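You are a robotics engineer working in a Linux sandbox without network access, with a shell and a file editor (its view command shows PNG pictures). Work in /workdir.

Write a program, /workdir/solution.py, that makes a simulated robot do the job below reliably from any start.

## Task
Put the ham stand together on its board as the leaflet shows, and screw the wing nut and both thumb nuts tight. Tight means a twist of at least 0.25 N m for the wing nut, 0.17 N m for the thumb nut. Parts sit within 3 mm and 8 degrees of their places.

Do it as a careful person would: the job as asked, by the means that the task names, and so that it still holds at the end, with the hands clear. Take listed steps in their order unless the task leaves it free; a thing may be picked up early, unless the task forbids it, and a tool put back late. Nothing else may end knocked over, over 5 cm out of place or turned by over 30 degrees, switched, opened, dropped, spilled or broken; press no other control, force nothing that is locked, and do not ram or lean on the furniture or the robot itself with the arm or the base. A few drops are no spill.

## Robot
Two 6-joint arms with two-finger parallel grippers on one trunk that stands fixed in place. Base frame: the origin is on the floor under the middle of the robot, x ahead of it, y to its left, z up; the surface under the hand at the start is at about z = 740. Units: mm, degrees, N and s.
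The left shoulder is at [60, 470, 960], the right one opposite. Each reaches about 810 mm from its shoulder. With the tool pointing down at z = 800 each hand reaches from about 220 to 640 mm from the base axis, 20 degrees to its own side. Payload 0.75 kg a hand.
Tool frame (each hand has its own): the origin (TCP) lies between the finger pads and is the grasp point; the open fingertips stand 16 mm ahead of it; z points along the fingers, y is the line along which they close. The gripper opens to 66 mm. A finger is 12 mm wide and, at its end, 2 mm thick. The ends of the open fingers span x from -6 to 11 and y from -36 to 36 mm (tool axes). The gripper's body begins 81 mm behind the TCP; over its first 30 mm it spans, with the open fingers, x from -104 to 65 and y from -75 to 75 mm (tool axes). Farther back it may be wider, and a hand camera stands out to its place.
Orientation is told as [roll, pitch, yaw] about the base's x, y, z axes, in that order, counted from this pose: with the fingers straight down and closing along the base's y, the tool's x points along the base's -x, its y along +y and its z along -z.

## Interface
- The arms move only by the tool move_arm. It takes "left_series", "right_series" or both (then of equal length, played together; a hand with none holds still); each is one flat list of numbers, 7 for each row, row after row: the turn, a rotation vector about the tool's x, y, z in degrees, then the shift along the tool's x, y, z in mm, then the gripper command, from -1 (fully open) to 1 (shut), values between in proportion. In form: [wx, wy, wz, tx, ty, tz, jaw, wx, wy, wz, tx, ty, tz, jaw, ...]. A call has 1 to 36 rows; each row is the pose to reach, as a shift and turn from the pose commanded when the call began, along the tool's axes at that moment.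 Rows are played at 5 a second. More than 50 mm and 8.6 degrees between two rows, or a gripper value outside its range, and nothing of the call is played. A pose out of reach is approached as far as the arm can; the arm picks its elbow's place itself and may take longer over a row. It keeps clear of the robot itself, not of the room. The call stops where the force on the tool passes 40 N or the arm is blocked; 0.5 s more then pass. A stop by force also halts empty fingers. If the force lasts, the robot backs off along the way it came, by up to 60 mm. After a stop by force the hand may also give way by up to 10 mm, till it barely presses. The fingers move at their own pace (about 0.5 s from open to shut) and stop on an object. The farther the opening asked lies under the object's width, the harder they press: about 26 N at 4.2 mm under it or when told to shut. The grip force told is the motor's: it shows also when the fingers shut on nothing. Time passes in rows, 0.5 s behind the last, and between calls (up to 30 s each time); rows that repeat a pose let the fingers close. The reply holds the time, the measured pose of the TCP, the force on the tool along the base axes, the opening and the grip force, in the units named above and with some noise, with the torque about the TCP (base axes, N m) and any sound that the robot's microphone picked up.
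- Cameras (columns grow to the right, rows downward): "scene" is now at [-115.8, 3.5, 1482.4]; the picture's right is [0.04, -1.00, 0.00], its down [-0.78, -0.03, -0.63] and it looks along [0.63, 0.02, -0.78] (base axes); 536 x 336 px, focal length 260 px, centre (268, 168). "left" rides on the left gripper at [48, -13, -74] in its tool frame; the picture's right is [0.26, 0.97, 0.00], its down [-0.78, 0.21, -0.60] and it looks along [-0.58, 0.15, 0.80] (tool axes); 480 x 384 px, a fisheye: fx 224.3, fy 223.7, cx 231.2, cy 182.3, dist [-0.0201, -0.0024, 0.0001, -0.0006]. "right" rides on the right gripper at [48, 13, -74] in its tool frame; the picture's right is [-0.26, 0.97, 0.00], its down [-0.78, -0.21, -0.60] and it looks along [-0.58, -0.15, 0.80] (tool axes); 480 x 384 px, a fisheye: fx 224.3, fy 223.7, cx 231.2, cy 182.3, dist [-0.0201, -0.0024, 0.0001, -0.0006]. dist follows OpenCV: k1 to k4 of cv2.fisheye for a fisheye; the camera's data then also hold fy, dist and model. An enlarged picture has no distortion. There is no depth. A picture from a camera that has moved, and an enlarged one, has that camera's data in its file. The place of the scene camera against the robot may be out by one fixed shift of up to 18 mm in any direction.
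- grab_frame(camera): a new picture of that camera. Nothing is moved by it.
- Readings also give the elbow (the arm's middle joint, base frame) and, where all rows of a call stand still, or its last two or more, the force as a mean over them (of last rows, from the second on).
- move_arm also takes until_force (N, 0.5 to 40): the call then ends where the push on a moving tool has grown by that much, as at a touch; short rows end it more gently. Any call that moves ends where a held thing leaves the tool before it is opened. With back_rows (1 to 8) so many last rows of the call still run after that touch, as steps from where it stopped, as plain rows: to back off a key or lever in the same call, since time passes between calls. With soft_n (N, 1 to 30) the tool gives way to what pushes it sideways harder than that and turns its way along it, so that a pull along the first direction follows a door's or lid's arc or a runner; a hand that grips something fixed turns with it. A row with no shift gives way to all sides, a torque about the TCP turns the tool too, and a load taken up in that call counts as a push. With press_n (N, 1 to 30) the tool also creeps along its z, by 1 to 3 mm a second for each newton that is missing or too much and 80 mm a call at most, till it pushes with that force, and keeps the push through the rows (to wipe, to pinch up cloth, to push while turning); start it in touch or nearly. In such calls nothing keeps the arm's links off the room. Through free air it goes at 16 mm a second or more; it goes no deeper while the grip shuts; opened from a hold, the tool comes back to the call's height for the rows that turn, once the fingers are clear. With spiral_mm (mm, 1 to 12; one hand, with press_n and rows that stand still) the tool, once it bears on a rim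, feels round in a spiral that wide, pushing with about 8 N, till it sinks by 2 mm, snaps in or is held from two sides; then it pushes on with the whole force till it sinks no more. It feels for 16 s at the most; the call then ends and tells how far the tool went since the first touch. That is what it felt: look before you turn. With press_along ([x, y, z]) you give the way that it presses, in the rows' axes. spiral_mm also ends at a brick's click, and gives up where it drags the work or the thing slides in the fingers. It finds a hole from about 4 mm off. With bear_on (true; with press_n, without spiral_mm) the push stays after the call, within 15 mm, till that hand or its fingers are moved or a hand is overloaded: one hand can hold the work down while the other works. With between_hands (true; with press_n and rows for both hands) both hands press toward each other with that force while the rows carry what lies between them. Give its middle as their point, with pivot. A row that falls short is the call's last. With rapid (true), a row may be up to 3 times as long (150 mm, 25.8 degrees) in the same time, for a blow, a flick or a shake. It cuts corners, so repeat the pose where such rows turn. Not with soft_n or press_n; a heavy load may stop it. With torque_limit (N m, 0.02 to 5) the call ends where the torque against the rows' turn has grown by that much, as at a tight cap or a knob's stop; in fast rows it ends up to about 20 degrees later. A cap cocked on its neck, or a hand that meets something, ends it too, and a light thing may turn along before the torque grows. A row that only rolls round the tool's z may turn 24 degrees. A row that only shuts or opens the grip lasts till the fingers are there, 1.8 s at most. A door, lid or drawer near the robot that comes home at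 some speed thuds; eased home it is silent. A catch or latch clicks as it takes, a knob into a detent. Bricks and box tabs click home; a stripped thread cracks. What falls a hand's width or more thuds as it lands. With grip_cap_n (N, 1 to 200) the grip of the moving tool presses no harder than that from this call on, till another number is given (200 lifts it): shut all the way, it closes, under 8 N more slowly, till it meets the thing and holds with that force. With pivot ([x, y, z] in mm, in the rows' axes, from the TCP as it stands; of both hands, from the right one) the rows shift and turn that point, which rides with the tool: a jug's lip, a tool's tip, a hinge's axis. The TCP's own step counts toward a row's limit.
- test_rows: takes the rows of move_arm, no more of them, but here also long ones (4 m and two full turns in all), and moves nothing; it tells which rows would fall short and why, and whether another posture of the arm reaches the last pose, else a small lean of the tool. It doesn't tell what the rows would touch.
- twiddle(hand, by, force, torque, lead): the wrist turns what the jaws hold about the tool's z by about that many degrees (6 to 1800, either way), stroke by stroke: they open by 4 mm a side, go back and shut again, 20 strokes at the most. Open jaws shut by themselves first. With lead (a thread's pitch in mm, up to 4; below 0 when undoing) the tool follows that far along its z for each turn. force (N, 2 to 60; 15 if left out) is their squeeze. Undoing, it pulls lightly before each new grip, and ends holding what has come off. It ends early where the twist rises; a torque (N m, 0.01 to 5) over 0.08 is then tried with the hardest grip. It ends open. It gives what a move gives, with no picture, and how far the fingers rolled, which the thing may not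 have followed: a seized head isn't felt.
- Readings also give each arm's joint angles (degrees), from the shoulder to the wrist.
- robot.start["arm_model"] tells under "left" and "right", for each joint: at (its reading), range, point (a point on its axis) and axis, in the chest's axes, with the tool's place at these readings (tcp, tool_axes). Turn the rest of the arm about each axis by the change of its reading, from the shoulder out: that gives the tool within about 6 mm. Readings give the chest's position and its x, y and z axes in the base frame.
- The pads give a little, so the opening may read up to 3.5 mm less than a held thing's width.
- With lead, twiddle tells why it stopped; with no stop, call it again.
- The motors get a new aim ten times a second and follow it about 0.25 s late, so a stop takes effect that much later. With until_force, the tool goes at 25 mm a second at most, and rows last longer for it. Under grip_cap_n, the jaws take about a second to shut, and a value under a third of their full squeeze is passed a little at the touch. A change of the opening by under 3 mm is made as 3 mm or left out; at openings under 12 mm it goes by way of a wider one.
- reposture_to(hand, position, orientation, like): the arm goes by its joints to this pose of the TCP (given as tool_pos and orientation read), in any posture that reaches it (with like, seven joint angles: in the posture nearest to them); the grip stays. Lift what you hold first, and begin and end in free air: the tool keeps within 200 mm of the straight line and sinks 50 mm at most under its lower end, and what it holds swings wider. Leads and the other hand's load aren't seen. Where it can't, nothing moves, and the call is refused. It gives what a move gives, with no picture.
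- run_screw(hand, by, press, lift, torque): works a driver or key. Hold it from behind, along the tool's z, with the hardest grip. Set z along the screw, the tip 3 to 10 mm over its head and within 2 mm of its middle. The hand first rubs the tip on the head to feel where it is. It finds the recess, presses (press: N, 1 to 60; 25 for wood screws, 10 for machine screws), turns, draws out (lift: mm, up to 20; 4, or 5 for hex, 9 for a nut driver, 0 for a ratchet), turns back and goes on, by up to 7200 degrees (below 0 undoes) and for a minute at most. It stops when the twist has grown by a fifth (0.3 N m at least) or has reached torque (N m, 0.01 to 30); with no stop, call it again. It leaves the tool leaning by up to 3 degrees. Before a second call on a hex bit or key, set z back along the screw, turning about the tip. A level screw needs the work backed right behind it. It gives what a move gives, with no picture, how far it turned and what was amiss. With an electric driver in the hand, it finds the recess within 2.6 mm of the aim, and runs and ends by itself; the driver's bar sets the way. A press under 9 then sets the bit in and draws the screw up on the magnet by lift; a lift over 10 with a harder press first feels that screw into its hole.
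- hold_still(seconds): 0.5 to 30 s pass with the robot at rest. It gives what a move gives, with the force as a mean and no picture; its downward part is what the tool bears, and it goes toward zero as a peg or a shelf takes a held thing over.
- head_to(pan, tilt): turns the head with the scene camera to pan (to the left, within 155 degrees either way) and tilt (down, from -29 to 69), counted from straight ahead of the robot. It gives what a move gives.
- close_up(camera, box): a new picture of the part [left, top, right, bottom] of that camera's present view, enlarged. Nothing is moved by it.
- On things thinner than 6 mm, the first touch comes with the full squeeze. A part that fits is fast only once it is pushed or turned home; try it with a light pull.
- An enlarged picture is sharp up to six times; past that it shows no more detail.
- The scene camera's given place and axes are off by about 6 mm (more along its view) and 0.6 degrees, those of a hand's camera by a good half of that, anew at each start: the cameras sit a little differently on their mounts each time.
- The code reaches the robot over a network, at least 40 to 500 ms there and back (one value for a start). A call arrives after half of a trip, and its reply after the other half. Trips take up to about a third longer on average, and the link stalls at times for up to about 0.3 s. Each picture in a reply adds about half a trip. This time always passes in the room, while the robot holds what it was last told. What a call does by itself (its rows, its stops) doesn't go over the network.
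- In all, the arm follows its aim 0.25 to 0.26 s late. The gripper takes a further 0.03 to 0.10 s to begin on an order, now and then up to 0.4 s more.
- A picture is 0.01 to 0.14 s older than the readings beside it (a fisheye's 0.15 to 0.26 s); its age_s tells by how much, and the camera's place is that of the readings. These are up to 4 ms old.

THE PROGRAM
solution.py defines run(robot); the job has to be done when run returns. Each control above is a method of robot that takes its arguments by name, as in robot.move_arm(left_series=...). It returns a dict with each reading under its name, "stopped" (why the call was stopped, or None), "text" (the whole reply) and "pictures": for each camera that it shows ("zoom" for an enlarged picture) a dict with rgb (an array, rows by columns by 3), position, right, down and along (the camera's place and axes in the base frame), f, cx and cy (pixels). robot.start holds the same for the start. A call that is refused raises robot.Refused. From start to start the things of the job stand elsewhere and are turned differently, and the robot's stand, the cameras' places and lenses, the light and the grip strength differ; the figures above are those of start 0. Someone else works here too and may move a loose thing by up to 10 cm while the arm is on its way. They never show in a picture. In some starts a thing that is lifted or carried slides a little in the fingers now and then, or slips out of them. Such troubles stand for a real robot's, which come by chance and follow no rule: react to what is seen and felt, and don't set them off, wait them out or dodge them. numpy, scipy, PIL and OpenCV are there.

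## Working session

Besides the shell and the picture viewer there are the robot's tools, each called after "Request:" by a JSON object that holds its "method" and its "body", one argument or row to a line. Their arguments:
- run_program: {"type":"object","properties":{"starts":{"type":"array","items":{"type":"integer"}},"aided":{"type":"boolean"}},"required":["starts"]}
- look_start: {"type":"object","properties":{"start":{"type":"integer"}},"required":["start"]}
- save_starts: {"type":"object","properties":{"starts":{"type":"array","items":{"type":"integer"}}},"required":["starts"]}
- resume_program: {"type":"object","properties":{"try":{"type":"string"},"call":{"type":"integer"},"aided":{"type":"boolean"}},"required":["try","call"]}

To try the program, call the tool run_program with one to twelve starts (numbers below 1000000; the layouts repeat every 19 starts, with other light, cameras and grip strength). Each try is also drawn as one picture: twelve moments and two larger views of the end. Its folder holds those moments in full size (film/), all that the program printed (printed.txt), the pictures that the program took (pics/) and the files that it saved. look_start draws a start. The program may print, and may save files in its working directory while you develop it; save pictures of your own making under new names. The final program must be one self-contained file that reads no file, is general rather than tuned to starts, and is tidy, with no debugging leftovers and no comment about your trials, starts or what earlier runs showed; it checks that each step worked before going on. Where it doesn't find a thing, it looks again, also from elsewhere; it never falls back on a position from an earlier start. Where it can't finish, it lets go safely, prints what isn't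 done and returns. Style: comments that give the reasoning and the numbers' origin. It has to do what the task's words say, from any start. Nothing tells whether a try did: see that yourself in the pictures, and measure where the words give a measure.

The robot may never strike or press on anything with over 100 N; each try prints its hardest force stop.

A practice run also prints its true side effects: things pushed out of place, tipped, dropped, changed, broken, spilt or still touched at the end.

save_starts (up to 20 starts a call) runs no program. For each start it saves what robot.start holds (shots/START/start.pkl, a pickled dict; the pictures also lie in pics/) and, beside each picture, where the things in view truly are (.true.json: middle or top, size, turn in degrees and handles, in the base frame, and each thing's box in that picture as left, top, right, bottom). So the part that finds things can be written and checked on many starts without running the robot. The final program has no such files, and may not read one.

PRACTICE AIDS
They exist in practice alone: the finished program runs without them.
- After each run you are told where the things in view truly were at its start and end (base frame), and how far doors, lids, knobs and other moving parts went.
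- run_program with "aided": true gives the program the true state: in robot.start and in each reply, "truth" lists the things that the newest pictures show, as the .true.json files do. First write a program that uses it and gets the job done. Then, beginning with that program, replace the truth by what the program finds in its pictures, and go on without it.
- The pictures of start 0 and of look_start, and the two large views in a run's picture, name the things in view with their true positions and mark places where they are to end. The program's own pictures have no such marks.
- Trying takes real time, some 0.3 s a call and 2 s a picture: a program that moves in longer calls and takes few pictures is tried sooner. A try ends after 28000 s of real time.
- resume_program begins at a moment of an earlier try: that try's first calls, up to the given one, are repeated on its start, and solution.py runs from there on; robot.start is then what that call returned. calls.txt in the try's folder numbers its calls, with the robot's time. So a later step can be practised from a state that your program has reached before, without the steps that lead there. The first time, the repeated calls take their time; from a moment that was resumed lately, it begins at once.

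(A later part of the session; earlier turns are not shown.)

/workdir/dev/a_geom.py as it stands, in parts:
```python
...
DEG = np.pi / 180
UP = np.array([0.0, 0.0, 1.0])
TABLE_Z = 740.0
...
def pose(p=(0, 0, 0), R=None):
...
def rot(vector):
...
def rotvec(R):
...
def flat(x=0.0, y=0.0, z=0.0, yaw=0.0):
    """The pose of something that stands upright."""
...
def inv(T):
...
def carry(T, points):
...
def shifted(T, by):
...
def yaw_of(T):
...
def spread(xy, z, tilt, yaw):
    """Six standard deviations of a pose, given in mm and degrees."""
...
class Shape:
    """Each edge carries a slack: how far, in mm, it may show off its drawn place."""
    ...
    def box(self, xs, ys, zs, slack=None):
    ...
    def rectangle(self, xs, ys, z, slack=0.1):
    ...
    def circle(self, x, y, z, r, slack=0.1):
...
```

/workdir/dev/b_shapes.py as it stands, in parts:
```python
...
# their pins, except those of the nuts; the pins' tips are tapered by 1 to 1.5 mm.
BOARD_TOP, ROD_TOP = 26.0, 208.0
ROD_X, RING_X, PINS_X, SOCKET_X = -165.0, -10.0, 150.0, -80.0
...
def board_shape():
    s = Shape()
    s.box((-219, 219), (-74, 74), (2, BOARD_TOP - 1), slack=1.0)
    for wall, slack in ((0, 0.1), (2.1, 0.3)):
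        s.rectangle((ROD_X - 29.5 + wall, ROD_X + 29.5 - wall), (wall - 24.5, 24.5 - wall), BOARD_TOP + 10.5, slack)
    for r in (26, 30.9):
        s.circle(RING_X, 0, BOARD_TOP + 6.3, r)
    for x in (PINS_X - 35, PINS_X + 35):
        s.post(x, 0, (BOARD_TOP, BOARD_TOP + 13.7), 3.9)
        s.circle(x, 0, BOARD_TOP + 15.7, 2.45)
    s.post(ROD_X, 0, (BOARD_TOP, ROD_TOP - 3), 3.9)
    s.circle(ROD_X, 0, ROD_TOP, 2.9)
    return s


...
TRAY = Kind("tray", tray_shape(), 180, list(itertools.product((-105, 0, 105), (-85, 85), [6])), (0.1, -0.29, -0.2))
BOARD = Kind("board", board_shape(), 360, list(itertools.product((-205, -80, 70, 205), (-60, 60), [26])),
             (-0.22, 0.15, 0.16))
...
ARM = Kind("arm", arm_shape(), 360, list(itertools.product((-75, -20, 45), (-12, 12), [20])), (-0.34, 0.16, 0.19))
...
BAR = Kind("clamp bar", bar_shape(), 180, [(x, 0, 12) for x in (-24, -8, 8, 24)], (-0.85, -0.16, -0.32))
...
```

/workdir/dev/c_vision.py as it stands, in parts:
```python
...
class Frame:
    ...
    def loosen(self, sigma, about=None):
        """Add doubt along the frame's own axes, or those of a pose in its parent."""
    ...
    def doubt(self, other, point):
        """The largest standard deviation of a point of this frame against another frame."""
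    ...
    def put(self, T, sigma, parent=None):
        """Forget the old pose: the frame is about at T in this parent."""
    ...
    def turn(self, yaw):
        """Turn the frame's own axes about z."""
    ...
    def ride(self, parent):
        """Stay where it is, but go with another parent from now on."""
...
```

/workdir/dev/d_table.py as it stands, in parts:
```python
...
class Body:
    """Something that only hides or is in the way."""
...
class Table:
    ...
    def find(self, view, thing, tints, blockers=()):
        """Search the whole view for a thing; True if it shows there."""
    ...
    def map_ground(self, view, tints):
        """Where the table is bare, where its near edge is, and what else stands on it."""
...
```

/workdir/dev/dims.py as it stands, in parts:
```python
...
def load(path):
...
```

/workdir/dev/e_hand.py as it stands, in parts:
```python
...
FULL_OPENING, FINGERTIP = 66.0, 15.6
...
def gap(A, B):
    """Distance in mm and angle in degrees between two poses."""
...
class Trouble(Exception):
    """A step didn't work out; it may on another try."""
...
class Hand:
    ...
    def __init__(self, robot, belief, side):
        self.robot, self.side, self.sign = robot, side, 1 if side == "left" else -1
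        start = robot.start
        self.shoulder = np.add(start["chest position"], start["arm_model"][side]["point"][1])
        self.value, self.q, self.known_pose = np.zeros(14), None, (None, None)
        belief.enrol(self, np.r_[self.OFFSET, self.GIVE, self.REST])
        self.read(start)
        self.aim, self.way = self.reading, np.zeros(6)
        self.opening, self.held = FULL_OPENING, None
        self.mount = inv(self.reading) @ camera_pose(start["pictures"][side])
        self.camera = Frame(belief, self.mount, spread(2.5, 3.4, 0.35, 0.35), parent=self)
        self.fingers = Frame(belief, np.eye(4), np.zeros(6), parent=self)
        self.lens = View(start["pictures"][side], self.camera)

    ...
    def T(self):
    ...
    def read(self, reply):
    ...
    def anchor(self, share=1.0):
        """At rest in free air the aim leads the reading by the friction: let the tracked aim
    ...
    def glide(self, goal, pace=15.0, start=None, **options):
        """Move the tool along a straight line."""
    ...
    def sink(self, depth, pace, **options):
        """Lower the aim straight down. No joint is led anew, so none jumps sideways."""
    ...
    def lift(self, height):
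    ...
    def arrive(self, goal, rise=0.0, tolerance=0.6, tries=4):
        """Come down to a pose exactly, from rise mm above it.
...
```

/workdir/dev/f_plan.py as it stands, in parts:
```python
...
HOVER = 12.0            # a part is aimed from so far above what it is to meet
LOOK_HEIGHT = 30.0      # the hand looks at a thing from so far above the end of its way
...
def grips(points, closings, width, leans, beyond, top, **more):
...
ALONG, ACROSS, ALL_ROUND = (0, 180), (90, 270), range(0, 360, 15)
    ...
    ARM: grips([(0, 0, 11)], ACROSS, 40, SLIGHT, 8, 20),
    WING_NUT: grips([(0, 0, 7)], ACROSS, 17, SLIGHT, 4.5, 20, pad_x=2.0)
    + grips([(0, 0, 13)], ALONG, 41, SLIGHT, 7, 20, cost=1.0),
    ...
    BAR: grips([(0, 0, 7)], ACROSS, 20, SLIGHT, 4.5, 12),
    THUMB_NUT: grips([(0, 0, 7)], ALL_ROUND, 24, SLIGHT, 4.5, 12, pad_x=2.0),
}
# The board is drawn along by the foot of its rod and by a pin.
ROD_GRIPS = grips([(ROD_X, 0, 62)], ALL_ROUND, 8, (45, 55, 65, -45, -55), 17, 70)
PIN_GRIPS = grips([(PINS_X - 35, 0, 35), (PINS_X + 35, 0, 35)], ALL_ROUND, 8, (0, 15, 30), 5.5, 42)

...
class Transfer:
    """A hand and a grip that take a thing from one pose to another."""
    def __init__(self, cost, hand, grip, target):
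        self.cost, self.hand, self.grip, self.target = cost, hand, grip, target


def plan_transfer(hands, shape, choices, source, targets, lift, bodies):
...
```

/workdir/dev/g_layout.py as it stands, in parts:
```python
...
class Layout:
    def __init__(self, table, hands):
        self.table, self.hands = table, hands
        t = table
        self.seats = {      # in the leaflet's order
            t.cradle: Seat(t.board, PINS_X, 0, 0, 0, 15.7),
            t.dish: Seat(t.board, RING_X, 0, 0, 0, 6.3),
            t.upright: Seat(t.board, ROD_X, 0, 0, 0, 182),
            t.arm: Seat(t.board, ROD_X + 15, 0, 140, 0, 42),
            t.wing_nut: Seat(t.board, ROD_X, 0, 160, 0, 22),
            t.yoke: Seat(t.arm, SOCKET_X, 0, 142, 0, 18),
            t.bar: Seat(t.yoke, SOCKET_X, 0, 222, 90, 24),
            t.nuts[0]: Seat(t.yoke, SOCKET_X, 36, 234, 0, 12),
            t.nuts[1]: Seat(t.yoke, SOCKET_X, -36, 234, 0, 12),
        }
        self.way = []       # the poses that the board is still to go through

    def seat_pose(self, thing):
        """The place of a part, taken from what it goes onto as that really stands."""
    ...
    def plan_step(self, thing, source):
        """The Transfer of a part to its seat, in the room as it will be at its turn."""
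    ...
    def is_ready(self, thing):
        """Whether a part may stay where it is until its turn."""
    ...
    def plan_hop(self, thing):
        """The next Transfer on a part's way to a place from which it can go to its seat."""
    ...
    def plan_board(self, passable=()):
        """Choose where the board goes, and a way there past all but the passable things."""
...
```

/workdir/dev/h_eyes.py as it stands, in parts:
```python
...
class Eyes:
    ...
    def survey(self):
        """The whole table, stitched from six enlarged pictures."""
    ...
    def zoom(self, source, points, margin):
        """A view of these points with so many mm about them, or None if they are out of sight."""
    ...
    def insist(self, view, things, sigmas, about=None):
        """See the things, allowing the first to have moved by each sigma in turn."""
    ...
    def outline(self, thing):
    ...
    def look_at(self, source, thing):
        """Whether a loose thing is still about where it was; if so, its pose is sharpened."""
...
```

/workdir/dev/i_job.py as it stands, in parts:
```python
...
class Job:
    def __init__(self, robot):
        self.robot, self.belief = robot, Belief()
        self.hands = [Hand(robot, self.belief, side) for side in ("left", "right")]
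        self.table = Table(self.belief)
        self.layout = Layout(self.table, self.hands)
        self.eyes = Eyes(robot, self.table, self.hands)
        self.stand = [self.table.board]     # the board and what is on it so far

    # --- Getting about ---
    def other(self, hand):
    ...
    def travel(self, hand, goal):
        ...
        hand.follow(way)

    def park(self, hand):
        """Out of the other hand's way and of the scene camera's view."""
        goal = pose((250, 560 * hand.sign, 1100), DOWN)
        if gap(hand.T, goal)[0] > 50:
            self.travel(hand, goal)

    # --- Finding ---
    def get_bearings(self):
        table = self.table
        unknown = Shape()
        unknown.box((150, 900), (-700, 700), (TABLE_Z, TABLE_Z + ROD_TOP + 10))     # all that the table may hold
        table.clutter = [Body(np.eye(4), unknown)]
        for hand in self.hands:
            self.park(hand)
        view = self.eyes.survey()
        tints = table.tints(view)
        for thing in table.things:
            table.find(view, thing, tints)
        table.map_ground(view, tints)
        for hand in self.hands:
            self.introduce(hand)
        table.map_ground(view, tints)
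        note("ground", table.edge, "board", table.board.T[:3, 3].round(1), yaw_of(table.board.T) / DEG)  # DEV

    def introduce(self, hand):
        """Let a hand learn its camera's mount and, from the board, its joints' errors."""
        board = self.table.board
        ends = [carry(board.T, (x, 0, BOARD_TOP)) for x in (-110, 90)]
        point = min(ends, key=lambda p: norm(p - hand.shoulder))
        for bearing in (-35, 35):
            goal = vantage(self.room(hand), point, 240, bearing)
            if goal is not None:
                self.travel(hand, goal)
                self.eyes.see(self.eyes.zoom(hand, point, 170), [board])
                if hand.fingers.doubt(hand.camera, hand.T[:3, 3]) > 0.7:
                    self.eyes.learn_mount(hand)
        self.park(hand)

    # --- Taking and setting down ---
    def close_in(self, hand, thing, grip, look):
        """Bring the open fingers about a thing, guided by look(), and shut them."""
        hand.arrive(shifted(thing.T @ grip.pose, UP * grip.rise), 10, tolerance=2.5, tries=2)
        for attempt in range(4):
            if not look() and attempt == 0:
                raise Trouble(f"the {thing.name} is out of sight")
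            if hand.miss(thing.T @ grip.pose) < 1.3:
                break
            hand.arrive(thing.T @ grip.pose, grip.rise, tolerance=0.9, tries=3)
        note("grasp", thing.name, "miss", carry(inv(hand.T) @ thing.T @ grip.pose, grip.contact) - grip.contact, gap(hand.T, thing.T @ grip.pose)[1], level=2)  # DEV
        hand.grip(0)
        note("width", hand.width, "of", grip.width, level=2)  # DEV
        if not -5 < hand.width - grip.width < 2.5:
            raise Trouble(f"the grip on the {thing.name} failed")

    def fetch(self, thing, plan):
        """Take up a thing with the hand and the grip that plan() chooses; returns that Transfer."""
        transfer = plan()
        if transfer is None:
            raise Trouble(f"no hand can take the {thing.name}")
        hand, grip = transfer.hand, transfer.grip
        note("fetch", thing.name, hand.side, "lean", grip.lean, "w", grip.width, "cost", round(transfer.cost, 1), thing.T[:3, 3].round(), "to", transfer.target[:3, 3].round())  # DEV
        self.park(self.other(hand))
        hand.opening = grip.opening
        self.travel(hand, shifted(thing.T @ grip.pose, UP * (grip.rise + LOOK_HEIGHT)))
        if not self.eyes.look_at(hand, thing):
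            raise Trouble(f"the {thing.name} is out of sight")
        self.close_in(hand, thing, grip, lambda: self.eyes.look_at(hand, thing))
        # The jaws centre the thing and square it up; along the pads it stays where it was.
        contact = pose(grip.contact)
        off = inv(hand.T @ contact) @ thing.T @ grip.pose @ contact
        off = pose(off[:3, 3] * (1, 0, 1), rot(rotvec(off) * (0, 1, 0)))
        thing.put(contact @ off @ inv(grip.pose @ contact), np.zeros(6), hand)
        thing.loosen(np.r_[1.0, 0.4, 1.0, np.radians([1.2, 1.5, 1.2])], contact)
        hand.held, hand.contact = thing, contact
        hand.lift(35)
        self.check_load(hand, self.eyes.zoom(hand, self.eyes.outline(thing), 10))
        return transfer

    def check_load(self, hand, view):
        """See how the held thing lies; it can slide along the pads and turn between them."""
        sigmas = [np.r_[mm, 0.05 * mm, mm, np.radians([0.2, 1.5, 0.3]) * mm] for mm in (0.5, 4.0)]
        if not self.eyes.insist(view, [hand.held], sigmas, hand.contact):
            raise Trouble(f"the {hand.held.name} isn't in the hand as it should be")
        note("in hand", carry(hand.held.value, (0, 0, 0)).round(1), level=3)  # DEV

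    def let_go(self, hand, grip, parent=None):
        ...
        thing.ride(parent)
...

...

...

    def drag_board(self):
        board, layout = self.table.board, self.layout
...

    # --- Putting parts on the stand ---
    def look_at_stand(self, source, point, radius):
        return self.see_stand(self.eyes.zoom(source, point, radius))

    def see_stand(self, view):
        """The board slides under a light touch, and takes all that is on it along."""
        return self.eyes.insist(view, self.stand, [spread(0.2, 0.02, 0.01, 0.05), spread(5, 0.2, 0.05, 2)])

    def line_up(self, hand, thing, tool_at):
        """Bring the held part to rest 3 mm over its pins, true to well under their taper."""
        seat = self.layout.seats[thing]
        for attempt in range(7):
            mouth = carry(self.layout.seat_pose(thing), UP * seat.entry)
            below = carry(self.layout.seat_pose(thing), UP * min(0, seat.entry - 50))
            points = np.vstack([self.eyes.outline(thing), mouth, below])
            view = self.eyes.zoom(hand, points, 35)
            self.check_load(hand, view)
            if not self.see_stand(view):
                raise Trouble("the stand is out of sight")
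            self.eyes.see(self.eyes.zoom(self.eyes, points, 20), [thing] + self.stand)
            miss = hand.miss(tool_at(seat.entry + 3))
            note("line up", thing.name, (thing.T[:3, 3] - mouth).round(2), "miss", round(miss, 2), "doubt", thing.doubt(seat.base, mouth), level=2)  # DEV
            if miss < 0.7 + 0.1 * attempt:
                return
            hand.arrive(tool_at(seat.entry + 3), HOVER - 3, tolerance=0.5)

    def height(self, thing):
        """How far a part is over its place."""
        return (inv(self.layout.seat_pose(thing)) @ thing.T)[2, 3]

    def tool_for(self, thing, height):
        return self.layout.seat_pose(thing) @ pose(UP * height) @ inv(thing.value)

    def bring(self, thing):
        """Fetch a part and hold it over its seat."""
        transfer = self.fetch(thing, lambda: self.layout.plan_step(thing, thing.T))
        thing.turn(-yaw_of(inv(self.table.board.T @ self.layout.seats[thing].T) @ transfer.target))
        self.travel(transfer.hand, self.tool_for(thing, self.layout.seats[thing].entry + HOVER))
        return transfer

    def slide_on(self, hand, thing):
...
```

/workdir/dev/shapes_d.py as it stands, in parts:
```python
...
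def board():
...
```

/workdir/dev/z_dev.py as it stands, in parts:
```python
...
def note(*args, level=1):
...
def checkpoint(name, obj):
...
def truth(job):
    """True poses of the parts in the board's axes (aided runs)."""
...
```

```bash
cd /workdir && cat dev/z_dev.py dev/script.py dev/build.py dev/lg.sh dev/vs.py; ls
```

```text
# ======================= development harness (not in the final program) =======================
import pickle, time, traceback, glob, os, types
np.set_printoptions(precision=2, suppress=True, linewidth=200)
STATE = types.SimpleNamespace(calls=0, time=0.0, n=0, t0=time.time(), robot=None, reply=None, base=0)


def note(*args, level=1):
    text = " ".join(f"{a:.2f}" if isinstance(a, (float, np.floating)) else str(a) for a in args)
    with open("log.txt", "a") as f:
        f.write(f"{STATE.calls:4d} {STATE.time:6.1f} {time.time() - STATE.t0:5.0f} {'  ' * level}{text}\n")
    if level == 0:
        print(text)


def record(eyes, view, things, sightings, support, was, before):
    STATE.n += 1
    source = next((h.side for h in eyes.hands if h.camera is view.camera), "scene")
    im = np.clip(view.rgb, 0, 255).astype(np.uint8)[..., ::-1].copy()
    im = cv2.resize(im, None, fx=1.5, fy=1.5, interpolation=cv2.INTER_CUBIC)
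    for s in sightings:
        s.linearise()
        for (u, v), k in zip(s.uv, s.matched):
            cv2.circle(im, (int(((u + .5) * 1.5 - .5) * 16), int(((v + .5) * 1.5 - .5) * 16)), 16, (255, 255, 0) if k > .5 else (255, 0, 255), -1, cv2.LINE_AA, 4)
    cv2.putText(im, f"{STATE.n} {source} {things[0].name} {support:.2f}", (5, 20), 0, .7, (255, 255, 255), 2)
    cv2.imwrite(f"v{STATE.n:03d}.jpg", im, [cv2.IMWRITE_JPEG_QUALITY, 85])
    after = eyes.belief.save()
    rel = lambda: [inv(view.camera.T) @ t.T for t in things]
    b = rel(); eyes.belief.restore(before); a = rel(); eyes.belief.restore(after)
    note(f"v{STATE.n}", source, f"{support:.2f}", " ".join(f"{s.thing.name}:{len(s.points)}:{s.support:.2f}" for s in sightings),
         "moved", np.array(gap(a[0], b[0])), level=3)


class Logged:
    def __init__(self, robot):
        self._robot, self.start, self.Refused = robot, robot.start, robot.Refused

    def __getattr__(self, name):
        def call(**kw):
            r = getattr(self._robot, name)(**kw)
            STATE.calls += 1
            if "time" in r:
                STATE.time, STATE.reply = r["time"], r
            if r.get("truth"):
                STATE.truth = r["truth"]
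            if r.get("stopped"):
                note("STOPPED", name, r["stopped"])
            return r
        return call


def _globals():
    g = {}
    for k, v in globals().items():
        if isinstance(v, (type, Kind)) and not k.startswith("_") and (isinstance(v, Kind) or v.__module__ == Job.__module__):
            g[k] = v
            if isinstance(v, Kind):
                g[k + ".shape"] = v.shape
    return g


def checkpoint(name, obj):
    ids = {id(v): k for k, v in _globals().items()}

    class P(pickle.Pickler):
        def persistent_id(self, o):
            return "robot" if isinstance(o, Logged) else ids.get(id(o))

        def reducer_override(self, o):
            if type(o).__name__ in ids.values() and not isinstance(o, type):
                d = dict(o.__dict__)
                if isinstance(o, View):
                    d["responses"], d["rgb"] = {}, None
                return object.__new__, (type(o),), d
            return NotImplemented
    with open(f"ck_{name}.pkl", "wb") as f:
        P(f).dump((STATE.calls, obj))
    note("checkpoint", name, STATE.calls)


def restore(path, robot):
    g = _globals()

    class U(pickle.Unpickler):
        def persistent_load(self, k):
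            return robot if k == "robot" else g[k]
    STATE.calls, obj = U(open(path, "rb")).load()
    return obj


def truth(job):
    """True poses of the parts in the board's axes (aided runs)."""
    r = job.robot.grab_frame(camera="scene")
    ts = r.get("truth") or []
    b = next((t for t in ts if "board" in t["name"]), None)
    if b:
        B = flat(*b["centre"][:2], TABLE_Z, b["yaw"] * DEG)
        note("TRUTH board", b["centre"], b["yaw"])
        for t in ts:
            p = carry(inv(B), t["centre"])
            if t is not b and abs(p[1]) < 75 and abs(p[0]) < 220:
                note("TRUTH", t["name"], p.round(1), round(wrap(t.get("yaw", 0) - b["yaw"], 180), 1), {k: v for k, v in t.items() if k not in ("name", "centre", "yaw", "box", "size", "top")})


_run = run


def run(robot):
    robot = STATE.robot = Logged(robot)
    try:
        script(robot)
    except Exception:
        note(traceback.format_exc()); print(' | '.join(l.strip() for l in traceback.format_exc().splitlines() if 'File' in l or ':' in l)[-400:])
    note("end", STATE.calls, "calls", STATE.time, "s", round(time.time() - STATE.t0), "real", level=0)


def script(robot):
    job = Job(robot); t = job.table
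    job.get_bearings(); checkpoint("bearings", job)
    job.layout.plan_board()
    for _ in range(4):
        if job.layout.way: job.drag_board()
    for th in (t.cradle, t.dish, t.upright, t.arm):
        checkpoint(th.name, job); job.fit(th); truth(job)
    checkpoint("wing", job)
import sys,glob,re
mode=sys.argv[1] if len(sys.argv)>1 else 'dev'
s=''.join(open(f).read() for f in sorted(glob.glob('/workdir/dev/[a-k]_*.py')))
if mode=='final':
    s=''.join(l for l in s.splitlines(True) if not l.rstrip().endswith('# DEV'))
else:
    s+=open('/workdir/dev/z_dev.py').read()+open(sys.argv[2] if len(sys.argv)>2 else '/workdir/dev/script.py').read()
compile(s,'solution.py','exec')
open('/workdir/solution.py','w').write(s);print(mode,len(s.splitlines()),'lines')
#!/bin/bash
# lg.sh run from-pattern : compact log
awk -v p="$2" 'f||$0~p{f=1;print}' /workdir/runs/$1/log.txt | grep -E '^ *[0-9]+ +[0-9.]+ +[0-9]+ ' | grep -v "${3:-@@@}" | sed -E 's/^ *([0-9]+) +[0-9.]+ +[0-9]+ +/\1 /; s/\[ +/[/g; s/ +/ /g; s/ \]/]/g' | cut -c1-150
import sys,cv2,numpy as np
run=sys.argv[1];cols=int(sys.argv[2]);H=int(sys.argv[3]);ims=[cv2.imread(f'/workdir/runs/{run}/v{int(n):03d}.jpg') for n in sys.argv[4:]]
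ims=[cv2.resize(i,(int(i.shape[1]*H/i.shape[0]),H),interpolation=cv2.INTER_AREA) for i in ims]
rows=[np.hstack(ims[k:k+cols]) for k in range(0,len(ims),cols)];W=max(r.shape[1] for r in rows)
cv2.imwrite('/tmp/m.jpg',np.vstack([np.pad(r,((0,0),(0,W-r.shape[1]),(0,0))) for r in rows]),[1,92])
dev
layouts.txt
mont.py
pics
runs
shots
solution.py
start0
```

```bash
cd /workdir && dev/lg.sh 017_start3 'checkpoint upright' | head -90; ls runs/017_start3 | head -30; cat layouts.txt | head -30
```

```text
122 checkpoint upright 122
122 fetch upright left lean 0 w 40 cost 0.80 [490. 390. 745.] to [342. 169. 767.]
122 travel left [486. 392. 951.] via 2
126 v46 left 0.96 upright:439:0.96 moved [3.22 1.46]
127 arrive left [-0.9 0.1 -0.9] 0.20
128 v47 left 0.96 upright:484:0.96 moved [0.51 0.02]
129 arrive left [-0.1 -0.6 -0.] 0.22
130 v48 left 0.95 upright:431:0.95 moved [0.56 0.06]
130 grasp upright miss [-0.66 -0.03 -0.29] 0.26
131 width 39.80 of 40
133 v49 left 0.96 upright:478:0.96 moved [0.39 0.31]
133 in hand [3.1 -0.3 123.1]
133 travel left [341. 166. 1084.] via 1
136 v50 left 0.90 upright:148:0.90 moved [0.42 0.13]
136 in hand [2.7 -0.1 123.]
136 v51 left 0.74 board:17:0.74 moved [1.55 0.14]
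137 v52 scene 0.88 upright:132:0.96 board:182:0.86 dish:103:0.83 moved [1.82 0.25]
137 line up upright [2.16 0.63 11.53] miss 5.59 doubt 0.82
138 arrive left [-1.1 -1.2 0.9] 0.37
139 arrive left [-0.8 0.6 0.2] 0.04
140 arrive left [-0.6 0.5 -0.3] 0.14
141 arrive left [0.2 -0.8 0.9] 0.15
142 v53 left 0.91 upright:148:0.91 moved [0.14 0.03]
142 in hand [2.5 0. 123.]
142 v54 left 0.74 board:16:0.74 moved [0.51 0.06]
143 v55 scene 0.88 upright:132:0.99 board:182:0.83 dish:105:0.85 moved [0.6 0.08]
143 line up upright [0.61 -0.66 3.63] miss 0.86 doubt 0.76
144 arrive left [-0.5 0.2 0.1] 0.13
145 arrive left [0.3 -1.2 -0.1] 0.28
146 arrive left [0.5 0.2 0.4] 0.23
147 arrive left [0.1 0.6 -0.7] 0.29
148 v56 left 0.91 upright:148:0.91 moved [0.13 0.03]
148 in hand [2.4 0.1 123.1]
148 v57 left 0.73 board:16:0.73 moved [0.15 0.03]
149 v58 scene 0.90 upright:135:0.98 board:177:0.87 dish:104:0.84 moved [0.5 0.07]
149 line up upright [-0.36 0.6 2.06] miss 1.06 doubt 0.73
150 arrive left [-0.8 -0.1 -0.2] 0.10
151 arrive left [0. -0.5 0.2] 0.15
152 v59 left 0.91 upright:148:0.91 moved [0.18 0.06]
152 in hand [2.3 0.2 123.1]
152 v60 left 0.71 board:16:0.71 moved [0.24 0.03]
153 v61 scene 0.88 upright:132:0.99 board:182:0.83 dish:106:0.85 moved [0.43 0.06]
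153 line up upright [0.07 -0.11 3.] miss 0.19 doubt 0.71
154 entered upright [0.19 0.39 174.42] of 182
155 lowered upright [0.84 2.34 17.94]
156 touch 20.94 9.33
156 down upright [2.54 3.59 8.62]
159 v62 left 0.67 board:151:0.82 dish:122:0.73 upright:290:0.57 moved [1.6 0.56]
160 v63 scene 0.83 board:133:0.96 dish:50:0.95 upright:216:0.72 moved [0.15 0.07]
160 fitted upright [-0.06 0.79 5.45] [0.13 -0.09 0.38]
161 TRUTH board [348.0, 6.0, 844.0] -88.00
161 TRUTH hip cradle [149.1 -0.2 49.] 0.00 {'tilt': 0, 'foot_top_z': [770.0, 808.0]}
161 TRUTH drip dish [-10. 1.3 40.] -89.00 {'tilt': 0, 'foot_top_z': [770.0, 790.0]}
161 TRUTH dark upright [-165.1 0.8 106.] 0.00 {'tilt': 0, 'foot_top_z': [770.0, 922.0]}
161 checkpoint arm 161
161 fetch arm left lean 0 w 40 cost 3.20 [382. 369. 746.] to [342. 153. 908.]
161 travel left [382. 372. 820.] via 1
164 v64 left 1.00 arm:197:1.00 moved [1.06 0.3]
165 arrive left [0.7 1.1 1.2] 0.37
166 v65 left 0.98 arm:192:0.98 moved [0.28 0.02]
167 arrive left [0.9 2. -0.4] 0.46
168 arrive left [-0.4 -0.2 1.] 0.32
169 v66 left 0.98 arm:168:0.98 moved [0.15 0.11]
169 grasp arm miss [-0.28 -0.05 1.26] 0.25
170 width 39.60 of 40
172 v67 left 0.91 arm:162:0.91 moved [0.28 0.3]
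172 in hand [3.2 0.2 19.6]
172 travel left [342. 156. 981.] via 1
174 v68 left 0.94 arm:109:0.94 moved [0.08 0.07]
174 in hand [3.2 0.3 19.5]
174 v69 left 0.00 board:9:0.97 moved [1.32 0.19]
174 v70 left 0.00 board:9:1.00 moved [1.17 0.24]
174 Traceback (most recent call last):
174 end 174 calls 332.80 s 478 real
calls.txt
ck_arm.pkl
ck_bearings.pkl
ck_cradle.pkl
ck_dish.pkl
ck_upright.pkl
film
film.png
log.txt
pics
printed.txt
solution.py
v001.jpg
v002.jpg
v003.jpg
v004.jpg
v005.jpg
v006.jpg
v007.jpg
v008.jpg
v009.jpg
v010.jpg
v011.jpg
v012.jpg
v013.jpg
v014.jpg
v015.jpg
v016.jpg
v017.jpg
v018.jpg
-- 0
   ham stand board [524, -22, 844] [440, 150, 208] -89 0 [740.0, 948.0] s
   hip cradle [501, -389, 765] [94, 94, 39] -91 0 [746.0, 784.0] s
   drip dish [522, 312, 756] [58, 58, 20] 92 0 [746.0, 766.0] s
   dark upright [480, 446, 822] [50, 40, 152] 76 0 [746.0, 898.0] s
   stand arm [414, 368, 756] [180, 40, 20] -86 0 [746.0, 766.0] s
   hoof yoke [493, -315, 800] [16, 84, 104] -90 0 [748.0, 852.0] s
   clamp bar [318, -270, 746] [96, 20, 12] -117 0 [740.0, 752.0] s
   wing nut [489, 383, 756] [41, 17, 20] 114 0 [746.0, 766.0] s
   thumb nut [338, -369, 746] [25, 25, 12] 136 0 [740.0, 752.0] s
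   thumb nut [486, -464, 752] [25, 25, 12] -86 0 [746.0, 758.0] s
   yoke tray [468, -390, 753] [240, 200, 26] -90 0 [740.0, 766.0] s
   upright tray [465, 362, 746] [240, 200, 12] -86 0 [740.0, 752.0] s
-- 1
   ham stand board [407, 99, 844] [440, 150, 208] -88 0 [740.0, 948.0] s
   hip cradle [392, -288, 765] [94, 94, 39] 81 0 [746.0, 784.0] s
   drip dish [413, 385, 756] [58, 58, 20] -90 0 [746.0, 766.0] s
   dark upright [418, 530, 822] [50, 40, 152] -90 0 [746.0, 898.0] s
   stand arm [318, 470, 756] [180, 40, 20] -90 0 [746.0, 766.0] s
   hoof yoke [393, -205, 800] [16, 84, 104] -90 0 [748.0, 852.0] s
   clamp bar [300, -230, 752] [96, 20, 12] -90 0 [746.0, 758.0] s
   wing nut [418, 455, 756] [41, 17, 20] -90 0 [746.0, 766.0] s
   thumb nut [481, -160, 746] [25, 25, 12] 158 0 [740.0, 752.0] s
   thumb nut [255, -372, 746] [25, 25, 12] -147 0 [740.0, 752.0] s
   yoke tray [368, -280, 753] [240, 200, 26] -90 0 [740.0, 766.0] s
   ham stand leaflet [686, 52, 873] [420, 193, 265] -81 0 [740.0, 1005.0] s
   upright tray [368, 460, 746] [240, 200, 12] -90 0 [740.0, 752.0] s
-- 2
   ham stand board [517, -24, 844] [440, 150, 208] -89 0 [740.0, 948.0] s
   hip cradle [516, -437, 765] [94, 94, 39] -32 0 [746.0, 784.0] s
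```

View /workdir/start0/pics/000_scene.png

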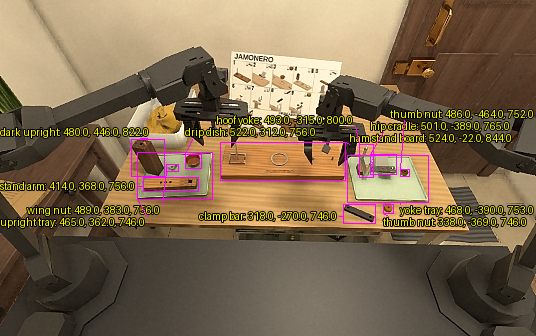

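```bash
cd /workdir && python3 - <<'EOF'
import re
def sub(f,a,b,n=1):
    s=open(f).read(); assert a in s,(f,a); open(f,'w').write(s.replace(a,b) if n==0 else s.replace(a,b,n))
f='dev/b_shapes.py'
sub(f,'BOARD_TOP, ROD_TOP = 26.0, 208.0','BOARD_TOP, ROD_TOP = 30.0, 208.0')
sub(f,'s.box((-219, 219), (-74, 74), (2, BOARD_TOP - 1), slack=1.0)','s.box((-219.5, 219.5), (-74.5, 74.5), (2, BOARD_TOP - 0.5), slack=1.0)')
sub(f,'s.rectangle((ROD_X - 29.5 + wall, ROD_X + 29.5 - wall), (wall - 24.5, 24.5 - wall), BOARD_TOP + 10.5, slack)','s.rectangle((ROD_X - 29.75 + wall, ROD_X + 29.75 - wall), (wall - 24.8, 24.8 - wall), BOARD_TOP + 11, slack)')
sub(f,'for r in (26, 30.9):\n        s.circle(RING_X, 0, BOARD_TOP + 6.3, r)','for r in (26.1, 31):\n        s.circle(RING_X, 0, BOARD_TOP + 6.5, r)')
sub(f,'(-60, 60), [26])','(-60, 60), [BOARD_TOP])')
f='dev/f_plan.py'
sub(f,'grips([(ROD_X, 0, 62)], ALL_ROUND, 8, (45, 55, 65, -45, -55), 17, 70)','grips([(ROD_X, 0, 66)], ALL_ROUND, 8, (45, 55, 65, -45, -55), 17, 74)')
sub(f,'grips([(PINS_X - 35, 0, 35), (PINS_X + 35, 0, 35)], ALL_ROUND, 8, (0, 15, 30), 5.5, 42)','grips([(PINS_X - 35, 0, 39), (PINS_X + 35, 0, 39)], ALL_ROUND, 8, (0, 15, 30), 5.5, 46)')
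sub(f,'SLIGHT, 4.5, 20, pad_x=2.0)','SLIGHT, 4.5, 20, pad_x=0.0)')
sub(f,'SLIGHT, 4.5, 12, pad_x=2.0)','SLIGHT, 4.5, 12, pad_x=0.0)')
f='dev/g_layout.py'
sub(f,'RING_X, 0, 0, 0, 6.3)','RING_X, 0, 0, 0, 6.5)')
sub(f,'ROD_X, 0, 0, 0, 182)','ROD_X, 0, 0, 0, 178)')
sub(f,'0, 140, 0, 42)','0, 140, 0, 38)')
sub(f,'0, 160, 0, 22)','0, 160, 0, 18)')
EOF
python3 - <<'EOF'
import pickle
s=pickle.load(open('/workdir/shots/0/start.pkl','rb'))
print(s['arm_model']['left']['range'])
EOF
cat dev/t10.py; cat dev/t8.py; tail -5 runs/017_start3/calls.txt | cut -c1-200; cat runs/017_start3/printed.txt | tail; ls runs/017_start3 | grep -v '^v'
```

```text
[[-175.0, 175.0], [-104.0, 70.0], [0.0, 0.0], [2.0, 178.0], [-175.0, 175.0], [-105.0, 126.0], [-175.0, 175.0]]
# dry run of the layout planning
import json,pickle,sys,glob,time
for m in 'a_geom b_shapes c_vision d_table e_hand f_plan g_layout'.split(): exec(compile(open(f'dev/{m}.py').read(),m,'exec'))
np.set_printoptions(precision=0,suppress=True,linewidth=160)
class R: pass
def desc(t): return 'NONE' if t is None else f"{t.hand.side[0]}{t.grip.lean}w{t.grip.width}c{t.cost:.1f}"
def dry(n,verbose=True):
    Ts,C,P=pickle.load(open(f'/tmp/found{n}.pkl','rb'));robot=R();robot.start=pickle.load(open(f'shots/{n}/start.pkl','rb'))
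    b=Belief();cam=Frame(b,C,spread(1,1,.1,.1));v=View(P,cam);tb=Table(b);hands=[Hand(robot,b,s) for s in('left','right')]
    for t,T in zip(tb.things,Ts): t.value=T;t.found=True
    tb.map_ground(v,tb.tints(v));L=Layout(tb,hands);t0=time.time()
    L.plan_board([tb.bar,tb.wing_nut,*tb.nuts]);out=[]
    g=L.way[-1] if L.way else tb.board.T
    out.append(f"edge {tb.edge:.0f} board {tb.board.T[:2,3]}->{g[:2,3]},{yaw_of(g)/DEG:.0f} legs{len(L.way)} studs {min(max(norm((g@flat(-80,k))[:2,3]-h.shoulder[:2]) for k in(-36,36)) for h in hands):.0f}")
    for th in L.seats:
        for hop in range(3):
            if L.is_ready(th): break
            t=L.plan_hop(th);out.append(f"{th.name[:5]}:{desc(t)}")
            if t is None: break
            th.value=t.target;out[-1]+=str(t.target[:3,3])
    out.append('\n    ')
    if L.way:
        d=L.plan_drag();out.append('drag '+(' '.join(map(desc,d)) if d else 'NONE'));tb.board.value=L.way[-1];L.way=[]
    for th in L.seats:
        t=L.plan_step(th,th.T);out.append(f"{th.name[:5]}:{desc(t)}")
        if t:
            h=t.hand;top=shifted(t.target@t.grip.pose,UP*(L.seats[th].entry+HOVER));src=shifted(th.T@t.grip.pose,UP*(t.grip.rise+LOOK_HEIGHT))
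            r=Room(h,L.bodies(th),t.grip.width,carry(inv(t.grip.pose),points_on_shape(th.shape,12))).route(joint_angles(h.shoulder,src),joint_angles(h.shoulder,top))
            out[-1]+='/NOROUTE' if r is None else f'/{len(r)-2}'
        th.value=tb.board.T@L.seats[th].T
    print(n,f'{time.time()-t0:.0f}s',*out,flush=True)
    X=table_grid(2);im=v.colour(v.project(X)).astype(np.uint8)[...,::-1].copy()
    return im,tb,L
if __name__=='__main__':
    for n in map(int,sys.argv[1:]): dry(n)
import json,pickle,sys,glob,time
for m in 'a_geom b_shapes c_vision d_table'.split(): exec(open(f'dev/{m}.py').read())
np.set_printoptions(precision=2,suppress=True,linewidth=160)
def survey_data(n): return pickle.load(open(glob.glob(f'runs/01[01]_start{n}/log.pkl')[0],'rb'))
truths={}
for n in range(19):
    for f in glob.glob(f'shots/{n}/**/*.true.json',recursive=True):
        for t in json.load(open(f))['things']: truths.setdefault(n,[]).append(t)
for n in map(int,sys.argv[1:]):
    pics,truth,*_=survey_data(n+19);DEBUG=[]
    b=Belief();P=stitch(pics[0],pics[1:]);cam=Frame(b,camera_pose(P),spread(12,12,.6,.6));v=View(P,cam);tb=Table(b);t0=time.time();out=[]
    tints=tb.tints(v)
    for th in tb.things:
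        DEBUG.clear();ok=tb.find(v,th,tints)
        c=[t for t in truth+truths[n] if t['name'].endswith(th.name)]
        t=min(c,key=lambda t:norm(np.array(t['centre'][:2])-th.T[:2,3]))
        e=th.T[:2,3]-t['centre'][:2];off=e if th is tb.things[0] else off;e=e-off;dy=np.degrees(wrap(yaw_of(th.T)-t['yaw']*DEG,th.kind.period)) if th.kind.period else 0
        wrong=[d[1] for d in DEBUG if norm(d[5][:2]-th.T[:2,3])>12]
        out.append(f"{th.name[:5]}:{max([d[1] for d in DEBUG]+[0]):.2f}/{max(wrong+[0]):.2f}"+(f'(t{tilt_of(th.T)/DEG:.0f})' if tilt_of(th.T)>.03 else '')+('' if ok and norm(e)<14 and abs(dy)<5 else f'!!{e}{dy:.0f}'))
    print(n,f'{time.time()-t0:.0f}s',*out,flush=True)
170 325.6 s move_arm
171 327.5 s move_arm
172 327.6 s close_up
173 332.8 s move_arm
174 332.9 s close_up
Traceback (most recent call last): | File "solution.py", line 1965, in run | File "solution.py", line 1978, in script | File "solution.py", line 1835, in fit | File "solution.py", line 1818, in slide_on | File "solution.py", line 1793, in line_up | <run_path>.Trouble: the stand is out of sight
end 174 calls 332.80 s 478 real
calls.txt
ck_arm.pkl
ck_bearings.pkl
ck_cradle.pkl
ck_dish.pkl
ck_upright.pkl
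film
film.png
log.txt
pics
printed.txt
solution.py
```

```bash
cd /workdir && python3 - <<'EOF'
s=open('dev/i_job.py').read()
head=s[:s.index('    # --- Finding ---')]
drag=s[s.index('    def drag_board(self):'):s.index('    # --- Putting parts on the stand ---')]
intro=s[s.index('    def introduce(self, hand):'):s.index('    # --- Taking and setting down ---')]
head=head.replace("""        self.stand = [self.table.board]     # the board and what is on it so far
""","""        self.stand = [self.table.board]     # the board and what is on it so far
        self.ready = set()                  # parts that can go to their seats from where they lie
""")
new=head+'''    # --- Finding ---
    def get_bearings(self):
        table = self.table
        unknown = Shape()
        unknown.box((150, 900), (-700, 700), (TABLE_Z, TABLE_Z + ROD_TOP + 10))     # all that the table may hold
        table.clutter = [Body(np.eye(4), unknown)]
        view, tints = self.take_stock()
        for hand in self.hands:
            self.introduce(hand)
        table.map_ground(view, tints)
        note("ground", table.edge, "board", table.board.T[:3, 3].round(1), yaw_of(table.board.T) / DEG)  # DEV

    def take_stock(self):
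        """With the hands out of the way, check every loose thing and find those that have moved."""
        table = self.table
        for hand in self.hands:
            self.park(hand)
        view = self.eyes.survey()
        tints = table.tints(view)
        loose = [t for t in table.things if t.parent is None]
        for thing in loose:
            if thing.found and not self.eyes.look_at(self.eyes, thing):
                thing.found = False
                self.ready.clear()
        for thing in loose:
            if not thing.found:
                table.find(view, thing, tints)
                note("found", thing.name, thing.found, thing.T[:3, 3].round(), level=2)  # DEV
        table.map_ground(view, tints)
        return view, tints

'''+intro+'''    # --- Taking and setting down ---
    def close_in(self, hand, thing, grip, look):
        """Bring the open fingers about a thing, guided by look(), and shut them."""
        hand.arrive(shifted(thing.T @ grip.pose, UP * grip.rise), 10, tolerance=2.5, tries=2)
        for attempt in range(4):
            if not look():
                raise Trouble(f"the {thing.name} is out of sight")
            if hand.miss(thing.T @ grip.pose) < 1.3:
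                break
            hand.arrive(thing.T @ grip.pose, grip.rise, tolerance=0.9, tries=3)
        note("grasp", thing.name, "miss", carry(inv(hand.T) @ thing.T @ grip.pose, grip.contact) - grip.contact, gap(hand.T, thing.T @ grip.pose)[1], level=2)  # DEV
        hand.grip(0)
        note("width", hand.width, "of", grip.width, level=2)  # DEV
        if not -5 < hand.width - grip.width < 2.5:
            raise Trouble(f"the grip on the {thing.name} failed")

    def fetch(self, thing, transfer):
        """Take up a thing with the hand and the grip of this Transfer."""
        hand, grip = transfer.hand, transfer.grip
        note("fetch", thing.name, hand.side, "lean", grip.lean, "w", grip.width, "cost", round(transfer.cost, 1), thing.T[:3, 3].round(), "to", transfer.target[:3, 3].round())  # DEV
        self.park(self.other(hand))
        hand.opening, hand.transfer = grip.opening, transfer
        self.travel(hand, shifted(thing.T @ grip.pose, UP * (grip.rise + LOOK_HEIGHT)))
        if not self.eyes.look_at(hand, thing):
            raise Trouble(f"the {thing.name} is out of sight")
        self.close_in(hand, thing, grip, lambda: self.eyes.look_at(hand, thing))
        # The jaws centre the thing and square it up; along the pads it stays where it was.
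        contact = pose(grip.contact)
        off = inv(hand.T @ contact) @ thing.T @ grip.pose @ contact
        off = pose(off[:3, 3] * (1, 0, 1), rot(rotvec(off) * (0, 1, 0)))
        thing.put(contact @ off @ inv(grip.pose @ contact), np.zeros(6), hand)
        thing.loosen(np.r_[1.0, 0.4, 1.0, np.radians([1.2, 1.5, 1.2])], contact)
        hand.held = thing
        self.ready.discard(thing)
        hand.lift(35)
        self.check_load(hand)

    def check_load(self, hand, view=None):
        """See how the held thing lies; it can slide along the pads and turn between them."""
        view = view or self.eyes.zoom(hand, self.eyes.outline(hand.held), 10)
        sigmas = [np.r_[mm, 0.05 * mm, mm, np.radians([0.2, 1.5, 0.3]) * mm] for mm in (0.5, 4.0)]
        if not self.eyes.insist(view, [hand.held], sigmas, pose(hand.transfer.grip.contact)):
            raise Trouble(f"the {hand.held.name} isn't in the hand as it should be")
        note("in hand", carry(hand.held.value, (0, 0, 0)).round(1), round(hand.width, 1), level=3)  # DEV

    def let_go(self, hand, parent=None):
        thing, hand.held = hand.held, None
        thing.ride(parent)
        thing.loosen(spread(1.0, 1.0, 1.0, 1.5 * bool(thing.kind.period)))
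        hand.grip(hand.transfer.grip.opening)
        hand.lift(hand.transfer.grip.rise + 15)

    def set_down(self, hand):
        thing, target = hand.held, hand.transfer.target

        def tool_at(height):
            return shifted(target, UP * height) @ inv(thing.value)

        self.travel(hand, tool_at(35))
        self.check_load(hand)
        hand.arrive(tool_at(10), 12, tolerance=3, tries=2)
        self.touch_down(hand, thing.T[2, 3] - target[2, 3])
        self.let_go(hand)
        rest = thing.T
        thing.put(flat(*rest[:2, 3], target[2, 3], yaw_of(rest)), np.zeros(6))
        thing.loosen(spread(6, 0.4, 0.2, 4 * bool(thing.kind.period)))
        if not self.eyes.look_at(hand, thing):
            raise Trouble(f"the {thing.name} isn't where it was put")

    def touch_down(self, hand, height):
        """Lower the hand by about height, until it trails its aim by 3.5 mm: a push of some 5 N."""
        start, aimed = hand.T[2, 3], 0.0
        for step in [height + 3.0] + [3.0] * 6:
            hand.sink(step, 4.0)
            aimed += step
            note("touch", aimed, start - hand.T[2, 3], level=2)  # DEV
            if aimed - (start - hand.T[2, 3]) > 3.5:
                return
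        raise Trouble("nothing met the hand on its way down")

'''+drag+'''    # --- Putting parts on the stand ---
    def look_at_stand(self, source, point, radius):
        return self.see_stand(self.eyes.zoom(source, point, radius))

    def see_stand(self, view, *more):
        """The board slides under a light touch, and takes all that is on it along."""
        return self.eyes.insist(view, self.stand + list(more), [spread(0.2, 0.02, 0.01, 0.05), spread(5, 0.2, 0.05, 2)])

    def watch(self, hand):
        """See the held part against its seat, from the hand and from the head."""
        thing = hand.held
        entry = self.layout.seats[thing].entry
        points = np.vstack([self.eyes.outline(thing), carry(self.layout.seat_pose(thing), np.outer([entry, min(0, entry - 50)], UP))])
        view = self.eyes.zoom(hand, points, 35)
        self.check_load(hand, view)
        if not any([self.see_stand(view), self.see_stand(self.eyes.zoom(self.eyes, points, 20), thing)]):
            raise Trouble("the stand is out of sight")

    def height(self, thing):
        """How far a part is over its place."""
        return (inv(self.layout.seat_pose(thing)) @ thing.T)[2, 3]

    def tool_for(self, thing, height):
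        return self.layout.seat_pose(thing) @ pose(UP * height) @ inv(thing.value)

    def line_up(self, hand):
        """Bring the held part to rest 3 mm over its pins, true to well under their taper."""
        thing = hand.held
        seat = self.layout.seats[thing]
        for attempt in range(7):
            self.watch(hand)
            miss = hand.miss(self.tool_for(thing, seat.entry + 3))
            note("line up", thing.name, (inv(self.layout.seat_pose(thing)) @ thing.T)[:3, 3] - UP * seat.entry, "miss", round(miss, 2), "doubt", thing.doubt(seat.base, thing.T[:3, 3]), level=2)  # DEV
            if miss < 0.7 + 0.1 * attempt:
                return
            hand.arrive(self.tool_for(thing, seat.entry + 3), HOVER - 3, tolerance=0.5)

    def bring(self, hand):
        """Carry the held part over its seat."""
        thing = hand.held
        seat = self.layout.seats[thing]
        if thing.kind in (ARM, BAR):    # these hide their seats from the hand's camera: look from beside first
            self.travel(hand, self.tool_for(thing, seat.entry + HOVER + 10) @ pose((0, -60 * hand.sign, 0)))
            self.watch(hand)
        self.travel(hand, self.tool_for(thing, seat.entry + HOVER))

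    def slide_on(self, hand):
        thing = hand.held
        seat = self.layout.seats[thing]
        for _ in range(4):
            self.line_up(hand)
            hand.sink(self.height(thing) - seat.entry + 8, 3.0)
            note("entered", thing.name, (inv(self.layout.seat_pose(thing)) @ thing.T)[:3, 3], "of", seat.entry, level=2)  # DEV
            if self.height(thing) < seat.entry - 3.5:
                break
            hand.lift(HOVER)
        else:
            raise Trouble(f"the {thing.name} doesn't go on")
        if self.height(thing) > 22:
            hand.glide(self.tool_for(thing, 16), 8.0)
            note("lowered", thing.name, (inv(self.layout.seat_pose(thing)) @ thing.T)[:3, 3], level=2)  # DEV
            self.watch(hand)
            hand.anchor()
            hand.glide(self.tool_for(thing, 6), 4.0)
        self.touch_down(hand, max(0.0, self.height(thing)))
        self.watch(hand)
        off = inv(self.layout.seat_pose(thing)) @ thing.T  # DEV
        note("down", thing.name, off[:3, 3].round(2), (rotvec(off) / DEG).round(2), level=2)  # DEV

    def fit(self, hand):
        thing = hand.held
        self.bring(hand)
        self.slide_on(hand)
        self.let_go(hand, self.table.board)
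        self.stand.append(thing)
        self.see_stand(self.eyes.zoom(hand, self.eyes.outline(thing), 35))
        self.see_stand(self.eyes.zoom(self.eyes, self.eyes.outline(thing), 35))
        off = inv(self.table.board.T @ self.layout.seats[thing].T) @ thing.T
        note("fitted", thing.name, off[:3, 3].round(2), (rotvec(off) / DEG).round(2))  # DEV

    # --- The order of work ---
    def advance(self):
        """Do the next thing that is to be done."""
        table, layout = self.table, self.layout
        for hand in self.hands:
            if hand.held:
                return self.fit(hand) if hand.transfer.to_seat else self.set_down(hand)
        waiting = [t for t in layout.seats if t not in self.stand]
        for thing in waiting if layout.way else waiting[:1]:
            if thing in self.ready or layout.is_ready(thing):
                self.ready.add(thing)
            else:
                transfer = layout.plan_hop(thing)
                if transfer:
                    return self.fetch(thing, transfer)
        if layout.way:
            return self.drag_board()
        thing = waiting[0]
        transfer = layout.plan_step(thing, thing.T)
        if transfer is None:
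            raise Trouble(f"no hand can take the {thing.name} to its place")
        transfer.to_seat = True
        self.fetch(thing, transfer)
        thing.turn(-yaw_of(inv(table.board.T @ layout.seats[thing].T) @ transfer.target))

    def recover(self):
        for hand in self.hands:
            if hand.held:
                try:
                    self.check_load(hand)
                except Trouble:
                    hand.held.put(hand.held.T, np.zeros(6))
                    hand.held.found, hand.held = False, None
            if not hand.held:
                hand.grip(max(hand.opening, hand.width + 14))
            if hand.T[2, 3] < 1080:
                hand.lift(45)
        self.take_stock()


def run(robot):
    pass
'''
open('dev/i_job.py','w').write(new)
s=open('dev/f_plan.py').read()
s=s.replace("        self.cost, self.hand, self.grip, self.target = cost, hand, grip, target\n","        self.cost, self.hand, self.grip, self.target = cost, hand, grip, target\n        self.to_seat = False\n")
open('dev/f_plan.py','w').write(s)
s=open('dev/e_hand.py').read()
s=s.replace("self.opening, self.held = FULL_OPENING, None","self.opening, self.held, self.transfer = FULL_OPENING, None, None")
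open('dev/e_hand.py','w').write(s)
EOF
cat > dev/script.py <<'EOF'


def go(job, until):
    troubles = 0
    while not until():
        n = len(job.stand)
        try:
            job.advance()
        except Trouble as e:
            note("TROUBLE", e, level=0); troubles += 1
            if troubles > 4: raise
            job.recover()
        if len(job.stand) > n:
            truth(job); checkpoint(f"s{len(job.stand)}", job)


def script(robot):
    job = Job(robot); t = job.table
    job.get_bearings(); checkpoint("bearings", job)
    job.layout.plan_board([t.bar, t.wing_nut, *t.nuts])
    go(job, lambda: any(h.held is t.wing_nut and h.transfer.to_seat for h in job.hands))
    hand = next(h for h in job.hands if h.held)
    job.bring(hand); checkpoint("wing", job)
EOF
python3 dev/build.py
```

```text
dev 2045 lines
```

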